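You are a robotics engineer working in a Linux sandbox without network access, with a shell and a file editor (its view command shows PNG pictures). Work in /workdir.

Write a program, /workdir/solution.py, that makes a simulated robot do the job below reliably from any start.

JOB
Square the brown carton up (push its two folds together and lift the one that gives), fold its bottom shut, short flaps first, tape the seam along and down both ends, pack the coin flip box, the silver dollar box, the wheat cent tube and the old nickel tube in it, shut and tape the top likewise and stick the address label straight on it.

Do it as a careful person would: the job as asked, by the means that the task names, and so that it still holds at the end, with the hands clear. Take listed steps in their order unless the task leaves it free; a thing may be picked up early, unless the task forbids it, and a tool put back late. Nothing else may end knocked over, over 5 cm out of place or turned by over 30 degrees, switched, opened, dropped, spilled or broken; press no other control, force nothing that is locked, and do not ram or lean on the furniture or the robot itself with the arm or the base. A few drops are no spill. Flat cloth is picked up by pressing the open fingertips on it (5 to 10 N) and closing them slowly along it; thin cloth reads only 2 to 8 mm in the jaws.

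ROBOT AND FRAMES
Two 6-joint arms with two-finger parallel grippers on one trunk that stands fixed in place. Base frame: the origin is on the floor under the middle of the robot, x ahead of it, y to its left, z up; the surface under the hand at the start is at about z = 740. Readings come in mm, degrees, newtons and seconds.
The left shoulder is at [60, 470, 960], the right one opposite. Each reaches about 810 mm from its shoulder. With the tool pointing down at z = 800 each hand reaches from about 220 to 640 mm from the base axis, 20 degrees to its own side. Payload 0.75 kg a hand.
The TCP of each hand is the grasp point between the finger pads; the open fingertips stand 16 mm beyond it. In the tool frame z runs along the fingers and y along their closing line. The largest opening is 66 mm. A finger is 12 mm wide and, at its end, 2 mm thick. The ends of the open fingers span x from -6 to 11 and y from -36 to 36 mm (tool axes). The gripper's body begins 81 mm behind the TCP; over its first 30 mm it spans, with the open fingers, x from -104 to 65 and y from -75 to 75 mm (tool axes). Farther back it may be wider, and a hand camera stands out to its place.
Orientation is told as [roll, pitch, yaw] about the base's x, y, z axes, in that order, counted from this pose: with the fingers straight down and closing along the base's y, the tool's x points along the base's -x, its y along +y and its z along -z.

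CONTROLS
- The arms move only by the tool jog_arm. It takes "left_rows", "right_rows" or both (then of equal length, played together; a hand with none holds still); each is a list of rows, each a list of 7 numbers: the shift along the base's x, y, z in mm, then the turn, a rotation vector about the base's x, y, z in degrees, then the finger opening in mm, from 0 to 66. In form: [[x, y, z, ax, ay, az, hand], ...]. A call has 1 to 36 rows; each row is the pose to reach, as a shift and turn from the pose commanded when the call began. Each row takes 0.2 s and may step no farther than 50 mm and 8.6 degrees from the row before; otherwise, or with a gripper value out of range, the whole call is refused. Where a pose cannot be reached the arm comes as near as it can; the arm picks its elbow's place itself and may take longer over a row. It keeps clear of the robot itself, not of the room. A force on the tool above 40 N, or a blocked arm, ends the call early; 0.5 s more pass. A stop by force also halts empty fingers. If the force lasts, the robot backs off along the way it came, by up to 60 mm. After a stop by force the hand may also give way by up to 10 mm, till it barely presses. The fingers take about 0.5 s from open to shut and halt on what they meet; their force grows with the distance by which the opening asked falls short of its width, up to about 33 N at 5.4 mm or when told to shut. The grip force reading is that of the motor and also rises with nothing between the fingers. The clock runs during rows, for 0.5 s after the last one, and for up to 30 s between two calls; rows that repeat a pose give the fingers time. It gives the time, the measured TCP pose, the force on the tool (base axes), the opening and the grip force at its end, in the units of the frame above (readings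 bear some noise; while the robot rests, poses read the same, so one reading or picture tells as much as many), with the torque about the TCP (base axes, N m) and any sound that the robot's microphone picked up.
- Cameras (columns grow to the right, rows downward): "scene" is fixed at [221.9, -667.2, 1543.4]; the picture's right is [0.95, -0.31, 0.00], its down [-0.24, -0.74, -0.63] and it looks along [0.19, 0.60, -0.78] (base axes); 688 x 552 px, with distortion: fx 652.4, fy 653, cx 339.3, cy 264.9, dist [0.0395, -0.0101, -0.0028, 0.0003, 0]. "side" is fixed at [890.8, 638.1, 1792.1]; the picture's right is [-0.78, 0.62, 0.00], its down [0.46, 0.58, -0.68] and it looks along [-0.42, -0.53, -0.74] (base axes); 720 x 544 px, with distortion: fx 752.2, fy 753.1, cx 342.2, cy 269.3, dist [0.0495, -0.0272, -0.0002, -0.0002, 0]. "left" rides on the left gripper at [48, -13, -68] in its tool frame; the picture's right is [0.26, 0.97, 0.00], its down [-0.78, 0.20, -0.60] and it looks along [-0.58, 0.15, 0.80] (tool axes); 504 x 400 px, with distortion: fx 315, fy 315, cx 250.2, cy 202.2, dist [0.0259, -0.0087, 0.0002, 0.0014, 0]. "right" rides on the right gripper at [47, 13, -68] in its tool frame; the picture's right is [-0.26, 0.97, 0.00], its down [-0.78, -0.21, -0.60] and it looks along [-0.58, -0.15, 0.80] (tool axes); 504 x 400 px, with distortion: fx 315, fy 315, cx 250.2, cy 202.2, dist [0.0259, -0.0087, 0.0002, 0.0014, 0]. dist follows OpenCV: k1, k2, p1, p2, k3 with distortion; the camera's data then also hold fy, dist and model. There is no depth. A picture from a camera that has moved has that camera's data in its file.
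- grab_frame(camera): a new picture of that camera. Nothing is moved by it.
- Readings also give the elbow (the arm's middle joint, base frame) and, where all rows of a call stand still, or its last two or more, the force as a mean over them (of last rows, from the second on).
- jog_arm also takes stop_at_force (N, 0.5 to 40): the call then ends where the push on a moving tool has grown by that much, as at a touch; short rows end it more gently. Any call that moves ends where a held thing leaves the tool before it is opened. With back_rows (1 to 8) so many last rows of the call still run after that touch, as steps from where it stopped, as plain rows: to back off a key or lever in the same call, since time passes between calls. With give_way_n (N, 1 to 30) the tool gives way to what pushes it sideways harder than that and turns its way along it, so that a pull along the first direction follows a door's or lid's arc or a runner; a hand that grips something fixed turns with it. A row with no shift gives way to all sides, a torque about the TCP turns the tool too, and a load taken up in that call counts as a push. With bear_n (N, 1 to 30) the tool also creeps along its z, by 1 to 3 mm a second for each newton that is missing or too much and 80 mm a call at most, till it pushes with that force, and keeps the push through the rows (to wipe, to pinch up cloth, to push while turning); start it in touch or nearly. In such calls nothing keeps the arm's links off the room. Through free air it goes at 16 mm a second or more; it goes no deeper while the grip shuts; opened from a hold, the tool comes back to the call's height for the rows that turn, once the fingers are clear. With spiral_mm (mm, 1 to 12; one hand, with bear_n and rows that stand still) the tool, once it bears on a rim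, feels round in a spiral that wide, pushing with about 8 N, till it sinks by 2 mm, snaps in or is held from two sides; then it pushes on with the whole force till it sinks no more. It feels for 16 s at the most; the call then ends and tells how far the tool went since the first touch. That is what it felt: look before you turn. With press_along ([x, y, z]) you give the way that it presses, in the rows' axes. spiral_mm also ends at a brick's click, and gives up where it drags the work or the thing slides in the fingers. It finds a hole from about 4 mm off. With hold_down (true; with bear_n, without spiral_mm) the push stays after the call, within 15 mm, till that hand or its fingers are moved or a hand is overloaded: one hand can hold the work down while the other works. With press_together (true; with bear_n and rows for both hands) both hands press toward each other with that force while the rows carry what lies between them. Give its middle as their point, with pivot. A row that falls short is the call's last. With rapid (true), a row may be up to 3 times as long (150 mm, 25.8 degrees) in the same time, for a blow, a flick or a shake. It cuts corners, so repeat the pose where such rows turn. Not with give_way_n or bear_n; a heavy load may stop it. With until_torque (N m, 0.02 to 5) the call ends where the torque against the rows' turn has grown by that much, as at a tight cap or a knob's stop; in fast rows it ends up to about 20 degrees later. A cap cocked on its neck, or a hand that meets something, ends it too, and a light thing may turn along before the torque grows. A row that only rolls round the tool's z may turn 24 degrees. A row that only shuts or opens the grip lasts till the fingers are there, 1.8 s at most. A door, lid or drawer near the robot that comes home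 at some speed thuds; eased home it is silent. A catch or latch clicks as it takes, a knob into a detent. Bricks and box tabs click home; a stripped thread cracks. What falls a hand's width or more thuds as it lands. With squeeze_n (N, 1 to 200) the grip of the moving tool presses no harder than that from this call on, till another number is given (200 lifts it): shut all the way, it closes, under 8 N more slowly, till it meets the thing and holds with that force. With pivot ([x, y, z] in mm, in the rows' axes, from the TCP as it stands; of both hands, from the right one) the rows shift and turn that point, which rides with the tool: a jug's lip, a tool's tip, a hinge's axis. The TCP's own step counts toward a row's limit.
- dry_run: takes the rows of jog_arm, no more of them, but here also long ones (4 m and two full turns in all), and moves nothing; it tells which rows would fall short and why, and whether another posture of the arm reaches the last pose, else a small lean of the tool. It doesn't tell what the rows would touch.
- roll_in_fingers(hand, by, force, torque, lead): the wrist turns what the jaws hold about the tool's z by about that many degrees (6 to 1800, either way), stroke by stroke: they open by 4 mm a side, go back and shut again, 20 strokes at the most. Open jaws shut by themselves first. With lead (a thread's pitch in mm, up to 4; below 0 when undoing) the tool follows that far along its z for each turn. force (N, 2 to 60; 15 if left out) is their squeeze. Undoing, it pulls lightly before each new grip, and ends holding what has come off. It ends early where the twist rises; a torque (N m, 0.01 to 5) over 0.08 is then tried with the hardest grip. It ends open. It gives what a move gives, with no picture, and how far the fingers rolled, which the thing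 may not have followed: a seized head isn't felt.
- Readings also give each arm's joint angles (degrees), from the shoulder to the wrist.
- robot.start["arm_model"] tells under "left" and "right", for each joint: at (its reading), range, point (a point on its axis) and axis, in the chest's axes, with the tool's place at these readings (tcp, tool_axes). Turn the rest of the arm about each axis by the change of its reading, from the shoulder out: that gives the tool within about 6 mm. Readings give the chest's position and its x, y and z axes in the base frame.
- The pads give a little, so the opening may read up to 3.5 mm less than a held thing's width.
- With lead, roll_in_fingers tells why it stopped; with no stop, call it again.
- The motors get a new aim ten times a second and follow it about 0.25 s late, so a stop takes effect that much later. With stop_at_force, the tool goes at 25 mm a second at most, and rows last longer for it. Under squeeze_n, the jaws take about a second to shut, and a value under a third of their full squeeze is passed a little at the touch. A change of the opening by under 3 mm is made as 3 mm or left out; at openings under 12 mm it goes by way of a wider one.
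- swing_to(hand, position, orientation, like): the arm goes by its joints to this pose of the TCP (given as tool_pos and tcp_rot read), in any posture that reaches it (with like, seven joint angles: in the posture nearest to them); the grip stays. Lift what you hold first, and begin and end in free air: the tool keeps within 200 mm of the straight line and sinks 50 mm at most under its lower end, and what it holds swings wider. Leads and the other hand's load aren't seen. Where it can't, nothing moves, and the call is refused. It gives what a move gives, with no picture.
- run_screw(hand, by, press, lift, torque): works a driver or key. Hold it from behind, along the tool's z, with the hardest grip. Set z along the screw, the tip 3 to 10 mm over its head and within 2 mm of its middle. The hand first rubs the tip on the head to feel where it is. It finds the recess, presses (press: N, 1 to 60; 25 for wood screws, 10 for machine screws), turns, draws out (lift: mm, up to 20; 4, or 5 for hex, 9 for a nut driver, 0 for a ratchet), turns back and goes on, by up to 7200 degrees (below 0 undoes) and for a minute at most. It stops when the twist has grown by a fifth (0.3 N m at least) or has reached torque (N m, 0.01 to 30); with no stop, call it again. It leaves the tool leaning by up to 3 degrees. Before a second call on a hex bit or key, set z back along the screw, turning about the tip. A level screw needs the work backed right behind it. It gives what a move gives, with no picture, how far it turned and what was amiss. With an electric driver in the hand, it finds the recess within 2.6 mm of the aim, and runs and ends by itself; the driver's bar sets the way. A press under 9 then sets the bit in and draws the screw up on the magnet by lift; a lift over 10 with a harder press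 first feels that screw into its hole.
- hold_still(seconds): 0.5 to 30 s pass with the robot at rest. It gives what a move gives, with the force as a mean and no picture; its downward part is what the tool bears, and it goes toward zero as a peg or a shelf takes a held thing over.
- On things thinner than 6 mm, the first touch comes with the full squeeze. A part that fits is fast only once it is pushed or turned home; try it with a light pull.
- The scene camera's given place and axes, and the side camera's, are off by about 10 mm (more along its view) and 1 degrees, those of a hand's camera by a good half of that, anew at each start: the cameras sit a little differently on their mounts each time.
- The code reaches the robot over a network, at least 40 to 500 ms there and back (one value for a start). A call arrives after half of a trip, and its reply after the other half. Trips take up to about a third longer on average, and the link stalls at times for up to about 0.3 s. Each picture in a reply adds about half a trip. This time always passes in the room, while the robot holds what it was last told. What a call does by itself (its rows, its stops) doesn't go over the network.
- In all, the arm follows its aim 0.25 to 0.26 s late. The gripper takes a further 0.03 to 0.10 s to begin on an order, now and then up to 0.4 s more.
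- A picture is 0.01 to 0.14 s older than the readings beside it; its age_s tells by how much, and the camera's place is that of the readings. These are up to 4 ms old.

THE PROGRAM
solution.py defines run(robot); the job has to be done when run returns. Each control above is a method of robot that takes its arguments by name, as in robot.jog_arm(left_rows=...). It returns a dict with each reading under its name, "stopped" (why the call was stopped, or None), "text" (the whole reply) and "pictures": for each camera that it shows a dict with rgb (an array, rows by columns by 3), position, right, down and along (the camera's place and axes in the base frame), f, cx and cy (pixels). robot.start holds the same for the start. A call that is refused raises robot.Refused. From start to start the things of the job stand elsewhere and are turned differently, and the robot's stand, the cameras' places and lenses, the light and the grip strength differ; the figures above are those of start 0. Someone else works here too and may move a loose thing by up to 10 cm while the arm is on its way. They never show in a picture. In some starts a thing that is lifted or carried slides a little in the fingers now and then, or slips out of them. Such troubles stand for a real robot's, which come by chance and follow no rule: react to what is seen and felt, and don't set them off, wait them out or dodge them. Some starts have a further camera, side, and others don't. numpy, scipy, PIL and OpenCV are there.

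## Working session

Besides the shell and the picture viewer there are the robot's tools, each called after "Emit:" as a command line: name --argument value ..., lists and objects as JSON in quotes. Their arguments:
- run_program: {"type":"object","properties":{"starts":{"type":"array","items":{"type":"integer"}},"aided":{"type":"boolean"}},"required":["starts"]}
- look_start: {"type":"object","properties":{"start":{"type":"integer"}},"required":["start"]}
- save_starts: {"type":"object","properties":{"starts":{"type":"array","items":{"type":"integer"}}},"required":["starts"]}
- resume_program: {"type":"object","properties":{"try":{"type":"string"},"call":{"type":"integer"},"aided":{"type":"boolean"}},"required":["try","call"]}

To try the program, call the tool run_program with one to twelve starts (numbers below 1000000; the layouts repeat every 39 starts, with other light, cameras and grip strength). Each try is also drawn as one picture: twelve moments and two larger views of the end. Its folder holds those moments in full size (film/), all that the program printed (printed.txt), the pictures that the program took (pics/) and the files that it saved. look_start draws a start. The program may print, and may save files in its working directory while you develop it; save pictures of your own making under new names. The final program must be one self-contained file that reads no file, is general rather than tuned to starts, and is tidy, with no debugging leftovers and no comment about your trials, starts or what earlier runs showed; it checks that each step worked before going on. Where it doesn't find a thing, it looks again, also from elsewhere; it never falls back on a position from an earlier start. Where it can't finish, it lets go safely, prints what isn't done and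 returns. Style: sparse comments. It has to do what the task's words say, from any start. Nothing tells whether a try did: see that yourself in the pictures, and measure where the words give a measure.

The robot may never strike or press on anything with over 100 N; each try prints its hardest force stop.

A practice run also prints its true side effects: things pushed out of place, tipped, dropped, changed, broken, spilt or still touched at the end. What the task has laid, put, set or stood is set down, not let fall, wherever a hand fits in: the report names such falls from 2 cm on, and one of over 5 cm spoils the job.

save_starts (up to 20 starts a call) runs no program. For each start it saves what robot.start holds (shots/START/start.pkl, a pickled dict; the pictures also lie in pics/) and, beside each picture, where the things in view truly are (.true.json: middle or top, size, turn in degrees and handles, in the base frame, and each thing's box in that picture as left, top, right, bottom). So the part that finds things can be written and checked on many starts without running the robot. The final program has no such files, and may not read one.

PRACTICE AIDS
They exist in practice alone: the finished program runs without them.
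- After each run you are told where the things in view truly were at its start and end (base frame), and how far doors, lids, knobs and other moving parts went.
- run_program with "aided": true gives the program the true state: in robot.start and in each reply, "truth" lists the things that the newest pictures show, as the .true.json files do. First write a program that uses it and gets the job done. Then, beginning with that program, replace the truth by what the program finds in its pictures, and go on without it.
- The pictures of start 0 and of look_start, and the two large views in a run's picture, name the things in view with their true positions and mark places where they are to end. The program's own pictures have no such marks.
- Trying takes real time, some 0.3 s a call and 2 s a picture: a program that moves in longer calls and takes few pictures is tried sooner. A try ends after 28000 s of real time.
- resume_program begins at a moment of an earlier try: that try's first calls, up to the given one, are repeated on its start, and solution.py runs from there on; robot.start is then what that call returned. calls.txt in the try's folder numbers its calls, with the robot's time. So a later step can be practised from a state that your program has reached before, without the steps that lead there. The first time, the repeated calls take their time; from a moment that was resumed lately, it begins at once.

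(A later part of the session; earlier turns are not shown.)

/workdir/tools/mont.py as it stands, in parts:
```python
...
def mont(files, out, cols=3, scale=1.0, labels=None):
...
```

View /workdir/v/a.jpg

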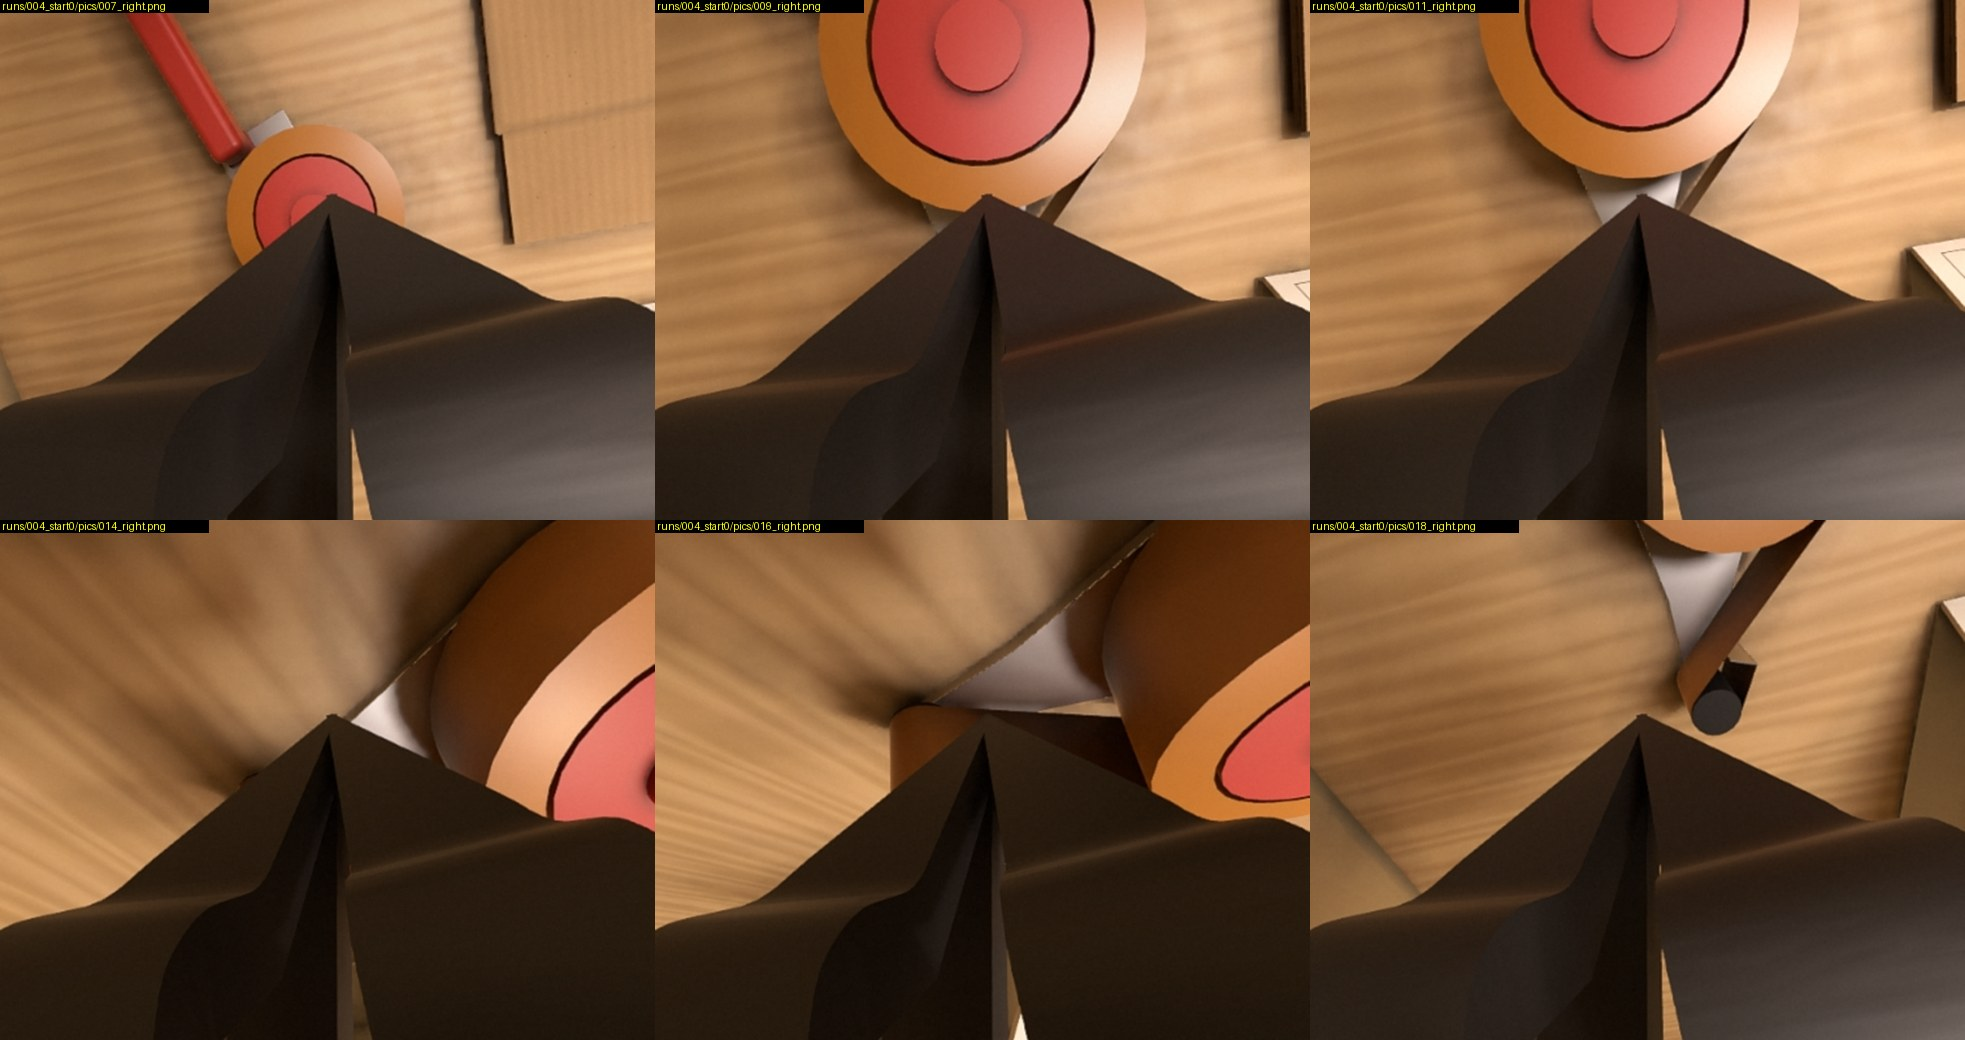

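View /workdir/v/b.jpg

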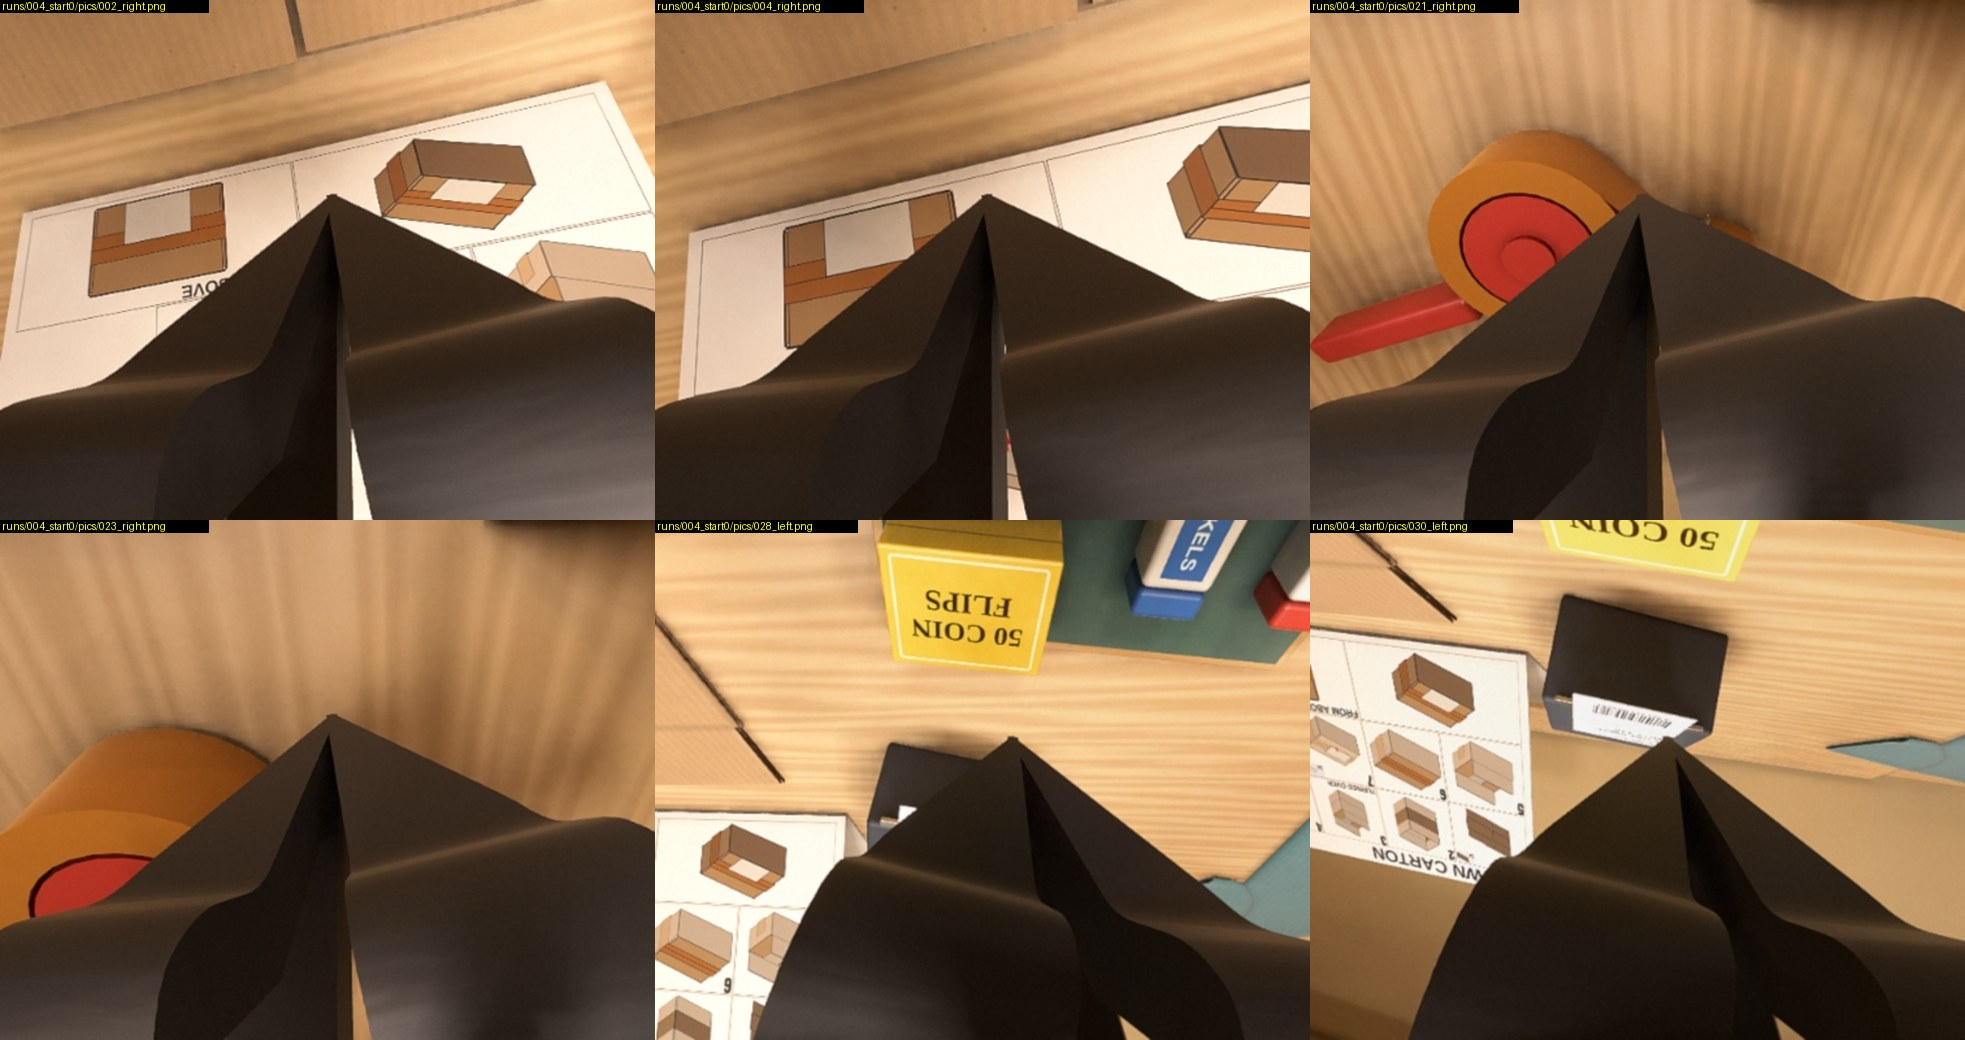

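```bash
cd /workdir; cat > tools/ortho.py <<'EOF'
import numpy as np, cv2, pickle, json, glob
def proj(c,P):
    P=np.asarray(P,float); d=P-np.array(c['position'])
    x=d@np.array(c['right']); y=d@np.array(c['down']); z=d@np.array(c['along'])
    zz=np.maximum(z,1e-3); x=x/zz; y=y/zz; r2=np.minimum(x*x+y*y,2.5); k1,k2,p1,p2,k3=c['dist']
    f=1+k1*r2+k2*r2*r2
    xd=x*f+2*p1*x*y+p2*(r2+2*x*x); yd=y*f+p1*(r2+2*y*y)+2*p2*x*y
    u=c['f']*xd+c['cx']; v=c['fy']*yd+c['cy']
    u=np.where(z>1,u,-1e4)
    return np.stack([u,v],-1)
def ortho(c,z=740,x0=100,x1=900,y0=-800,y1=550,res=2.):
    xs=np.arange(x1,x0,-res); ys=np.arange(y1,y0,-res)
    X,Y=np.meshgrid(xs,ys,indexing='ij')
    uv=proj(c,np.stack([X,Y,np.full_like(X,z)],-1)).astype(np.float32)
    im=cv2.remap(c['rgb'],uv[...,0],uv[...,1],cv2.INTER_LINEAR)
    return im
def load(f):
    c=json.load(open(f.replace('.png','.json'))); c['rgb']=cv2.imread(f)[...,::-1].copy(); return c
EOF
python3 - <<'EOF'
import sys; sys.path.insert(0,'tools')
from ortho import *; from mont import mont
ims=[];lab=[]
for s in range(39):
    st=pickle.load(open(f'shots/{s}/start.pkl','rb'))
    a=[ortho(st['pictures'][c],res=3.5) for c in('scene','side') if c in st['pictures']]
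    g=[x.astype(float).mean(2) for x in a]
    im=a[0].copy()
    if len(a)>1:
        m=(g[0]<75)&(g[1]>g[0]); im[m]=a[1][m]
    im=np.ascontiguousarray(im)
    for y in(470,-470):
        cv2.circle(im,(int((550-y)/3.5),int((900-60)/3.5)),int(700/3.5),(0,255,255),1)
    cv2.drawMarker(im,(int(550/3.5),int(500/3.5)),(0,255,0),cv2.MARKER_CROSS,8)
    ims.append(im);lab.append(str(s))
mont(ims,'v/a.jpg',5,1.0,lab)
EOF
```

```text
(no output)
```

View /workdir/v/a.jpg

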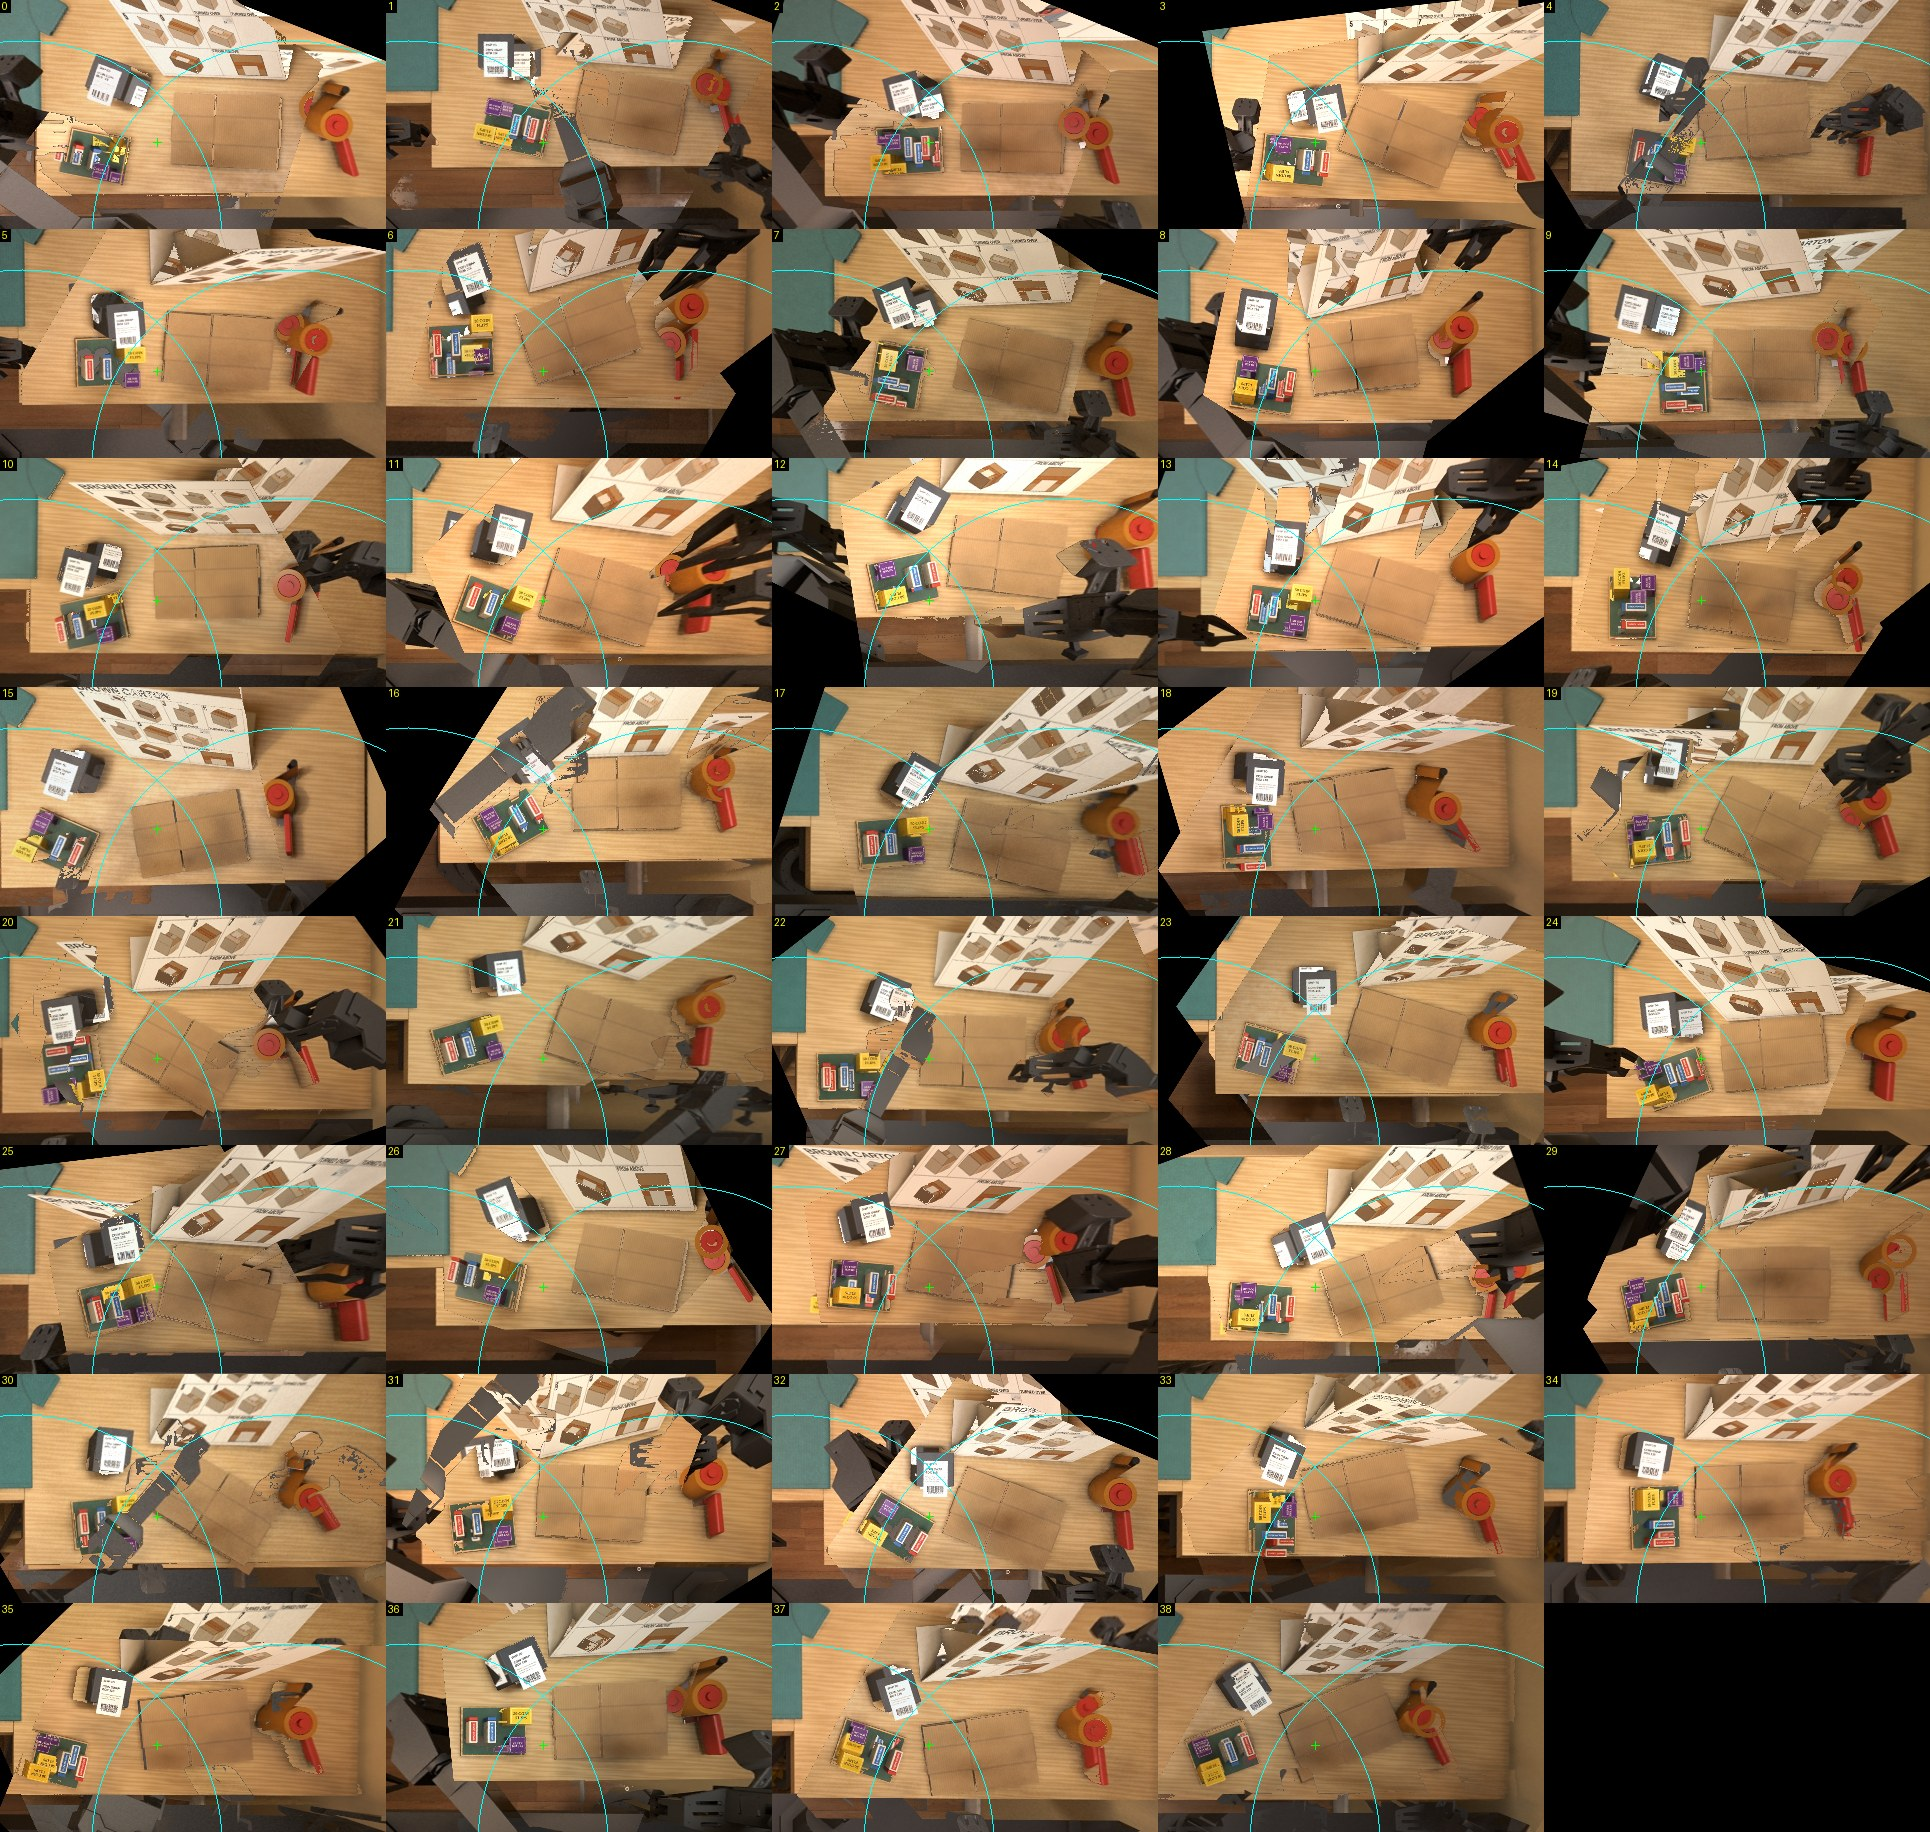

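```bash
cd /workdir; mkdir -p dev; cat > dev/kin.py <<'EOF'
import numpy as np
from scipy.spatial.transform import Rotation as Rot
D=np.pi/180
SIDE={'left':1,'right':-1}
DOWN=np.diag([-1.,1.,-1.])
LIM=np.array([[-175,175],[-104,70],[2,178],[-175,175],[-105,126],[-175,175]],float)
def rx(a): c,s=np.cos(a*D),np.sin(a*D); return np.array([[1,0,0],[0,c,-s],[0,s,c]])
def ry(a): c,s=np.cos(a*D),np.sin(a*D); return np.array([[c,0,s],[0,1,0],[-s,0,c]])
def rz(a): c,s=np.cos(a*D),np.sin(a*D); return np.array([[c,-s,0],[s,c,0],[0,0,1]])
def rpy(r): return rz(r[2])@ry(r[1])@rx(r[0])@DOWN
def torpy(R): return Rot.from_matrix(R@DOWN).as_euler('xyz',degrees=True)
def rvec(R): return Rot.from_matrix(R).as_rotvec(degrees=True)
def rmat(v): return Rot.from_rotvec(np.asarray(v,float),degrees=True).as_matrix()
def V(*a): return np.array(a,float)
def unit(v): v=np.asarray(v,float); return v/np.linalg.norm(v)
def shoulder(h): return V(60,470*SIDE[h],960)
def joints(h,a):
    q=np.array(a,float)[[0,1,3,4,5,6]]
    if h=='left': q[[0,3,5]]*=-1
    return q
def like(h,q):
    q=np.array(q,float)
    if h=='left': q[[0,3,5]]*=-1
    return [float(x) for x in (q[0],q[1],0,q[2],q[3],q[4],q[5])]
def chain(h,q):
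    S=shoulder(h); R=rz(q[0]); ax=[V(0,0,1),R[:,1]]; R=R@ry(q[1]); E=S+R@V(60,0,300)
    ax.append(R[:,1]); R=R@ry(q[2]); W=E+R[:,2]*300; ax.append(R[:,2]); R=R@rz(q[3]); ax.append(R[:,1])
    R=R@ry(q[4]); ax.append(R[:,2]); R=R@rz(q[5])
    return W+R[:,2]*200,R,np.array([S,S,E,W,W,W]),np.array(ax)
def fk(h,q): return chain(h,q)[:2]
def jac(h,q):
    p,R,P,A=chain(h,q); return np.vstack([np.cross(A,p-P).T,A.T])
L1=np.hypot(60,300); A1=np.arctan2(60,300)/D
def wrap(a): return (a+180)%360-180
def ik(h,p,R,near=None):
    w=p-R[:,2]*200-shoulder(h); r=np.hypot(w[0],w[1]); d=np.hypot(r,w[2])
    c=(d*d-L1*L1-9e4)/(600*L1)
    if abs(c)>1: return None
    e=np.arccos(c)/D; q1=np.arctan2(w[1],w[0])/D
    u=np.arctan2(r,w[2])/D-np.arctan2(300*np.sin(e*D),L1+300*np.cos(e*D))/D
    q2=u-A1; q3=e+A1; M=(rz(q1)@ry(q2+q3)).T@R
    q5=np.arccos(np.clip(M[2,2],-1,1))/D
    q4=np.arctan2(M[1,2],M[0,2])/D if q5>1e-3 else 0.
    out=[]
    for a,b in((q4,q5),(wrap(q4+180),-q5)):
        N=(rz(a)@ry(b)).T@M; out.append(V(q1,q2,q3,a,b,np.arctan2(N[1,0],N[0,0])/D))
    ref=V(0,0,0,0,60,0) if near is None else near
    return min(out,key=lambda q:abs(wrap(q[3]-ref[3])))
def margin(q):
    if q is None: return -99
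    return min((q-LIM[:,0]).min(),(LIM[:,1]-q).min(),q[2]-20)
def aim(h,p,tilt,spin=0,side=0):
    s=shoulder(h); az=np.arctan2(p[1]-s[1],p[0]-s[0])/D
    return rz(az+side)@ry(180-tilt)@rz(spin)
EOF
cat > dev/bot.py <<'EOF'
import pickle,os
from kin import *
np.set_printoptions(precision=1,suppress=True,linewidth=160)
class Bot:
    def __init__(s,robot):
        s.r=robot; s.last=robot.start; s.n=0; s.log=[]; s.verbose=True
        s.cmd={h:s.read(h) for h in SIDE}; s.w={h:66. for h in SIDE}; s.truth={}
    def save(s,name):
        pickle.dump({k:v for k,v in s.__dict__.items() if k not in('r','log')},open(f'/workdir/dev/st_{name}.pkl','wb')); print('SAVED',name,'call',s.n)
    def load(s,name): s.__dict__.update(pickle.load(open(f'/workdir/dev/st_{name}.pkl','rb')))
    def read(s,h): return np.array(s.last[h+'_tool_pos']),rpy(s.last[h+'_tcp_rot'])
    def q(s,h): return joints(h,s.last[h+'_joint angles'])
    def call(s,name,**k):
        s.n+=1; r=getattr(s.r,name)(**k)
        if 'left_tool_pos' in r: s.last=r
        return r
    def show(s,hs,tag=''):
        r=s.last
        for h in hs:
            p,R=s.read(h)
            print(f"#{s.n} t{r['t']} {tag} {h[0]} p{p} lag{p-s.cmd[h][0]} rlag{rvec(R@s.cmd[h][1].T)} F{np.array(r.get(h+'_mean force',r[h+'_contact_force']))} w{r[h+'_width']} g{r[h+'_finger_force']}",('STOP '+str(r['stopped'])) if r['stopped'] else '',*[l for l in r['text'].split('\n') if not l.startswith(('left_','right_','t:','chest','left joints','right joints','stopped'))])
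    def path(s,paths,step=30,turn=6,still=0,tag='',**opt):
        m=max(len(v) for v in paths.values()); rows={h:[] for h in paths}
        cur={h:(*s.cmd[h],s.w[h]) for h in paths}
        for i in range(m):
            nx={}
            for h,v in paths.items():
                t=v[min(i,len(v)-1)]; nx[h]=(np.array(t[0],float),t[1],t[2] if len(t)>2 else cur[h][2])
            n=max(max(1,int(np.ceil(np.linalg.norm(nx[h][0]-cur[h][0])/step)),int(np.ceil(np.linalg.norm(rvec(nx[h][1]@cur[h][1].T))/turn))) for h in paths)
            for h in paths:
                a,b=cur[h],nx[h]; rv=rvec(b[1]@a[1].T)
                rows[h]+=[(a[0]+(b[0]-a[0])*k/n,rmat(rv*k/n)@a[1],b[2]) for k in range(1,n+1)]
            cur=nx
        for h in rows:
            rows[h]+=[rows[h][-1]]*still
            q=s.q(h)
            for p,R,w in rows[h]:
                q2=ik(h,p,R,q)
                if margin(q2)<0: raise RuntimeError(f'unreachable {h} {p} {torpy(R)} {q2}')
                q=q2
        N=len(rows[h])
        for i in range(0,N,36):
            k={h+'_rows':[[float(x) for x in(*(p-s.cmd[h][0]),*rvec(R@s.cmd[h][1].T),w)] for p,R,w in rows[h][i:i+36]] for h in rows}
            r=s.call('jog_arm',**k,**opt)
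            for h in rows:
                e=rows[h][min(i+35,N-1)]; s.cmd[h]=e[:2]; s.w[h]=e[2]
            if s.verbose: s.show(rows,tag)
            s.log.append(dict(kind='move',cmd=dict(s.cmd),last={k:v for k,v in r.items() if k not in('pictures','truth')}))
            if r['stopped']:
                for h in rows: s.cmd[h]=s.read(h)
                break
        return r
    def go(s,h,p=None,R=None,w=None,**k):
        return s.path({h:[(s.cmd[h][0] if p is None else p,s.cmd[h][1] if R is None else R,s.w[h] if w is None else w)]},**k)
    def rel(s,h,d,**k): return s.go(h,s.cmd[h][0]+V(*d),**k)
    def grip(s,h,w,**k): return s.go(h,w=w,still=2,**k)
    def swing(s,h,p,R):
        q=ik(h,np.array(p,float),R)
        if margin(q)<0: raise RuntimeError(f'unreachable {h} {p} {q}')
        s.call('swing_to',hand=h,position=[float(x) for x in p],orientation=[float(x) for x in torpy(R)],like=like(h,q)); s.cmd[h]=(np.array(p,float),R)
        if s.verbose: s.show([h],'swing')
    def pic(s,c):
        r=s.call('grab_frame',camera=c); p=r['pictures'][c]
        for t in r.get('truth',[]): s.truth[t['name']]=t
        s.seen=[t['name'] for t in r.get('truth',[])]
        s.log.append(dict(kind='pic',cam=c,pic=p,cmd=dict(s.cmd),last={k:v for k,v in s.last.items() if k not in('pictures','truth')},truth=r.get('truth')))
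        return p
    def look(s,*cams):
        seen=set()
        for c in cams or('side',): s.pic(c); seen|=set(s.seen)
        o=[]
        for n in sorted(seen):
            t=s.truth[n]
            if 'now' in t: o.append(f"{n[13:].replace(' flap','')}={t['now']:.0f}")
            elif n in('brown carton','red tape gun'): o.append(f"{n}{[int(x) for x in t['centre']]} y{t['yaw']:.0f} t{t['tilt']}")
        print(f'#{s.n} LOOK',', '.join(o))
EOF
cat > solution.py <<'EOF'
import sys; sys.path.insert(0,'/workdir/dev')
from bot import *
def run(robot):
    b=Bot(robot); rng=np.random.default_rng(1); b.verbose=False
    for h in SIDE: print(h,fk(h,b.q(h))[0]-b.read(h)[0],rvec(fk(h,b.q(h))[1]@b.read(h)[1].T))
    for h,o in(('left','right'),('right','left')):
        b.swing(o,V(330,430*SIDE[o],1050),rpy([0,0,0]))
        b.pic('scene'); b.pic('side')
        n=0
        while n<22:
            tg=V(rng.uniform(380,600),rng.uniform(-120,230) if h=='left' else rng.uniform(-480,100),760)
            p=V(rng.uniform(300,520),rng.uniform(-80,380)*SIDE[h],rng.uniform(900,1080))
            cam=V(-.58,.15*SIDE[h],.8)
            z=unit(tg-p); R=rmat(rvec(Rot.align_vectors([z],[DOWN@cam])[0].as_matrix()))@DOWN; R=rmat(z*rng.uniform(-70,70))@R
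            q=ik(h,p,R)
            if margin(q)<6 or R[2,2]>-.45 or abs(q[4])<20 or abs(q[3])>80: continue
            try: b.swing(h,p,R)
            except robot.Refused as e: print(e); continue
            b.call('hold_still',seconds=.5); b.pic(h); n+=1
            print(h,n,q,b.q(h)-q,fk(h,b.q(h))[0]-b.read(h)[0])
        b.swing(h,V(330,430*SIDE[h],1050),rpy([0,0,0]))
    pickle.dump(b.log,open('log.pkl','wb'))
EOF
```

```text
(no output)
```

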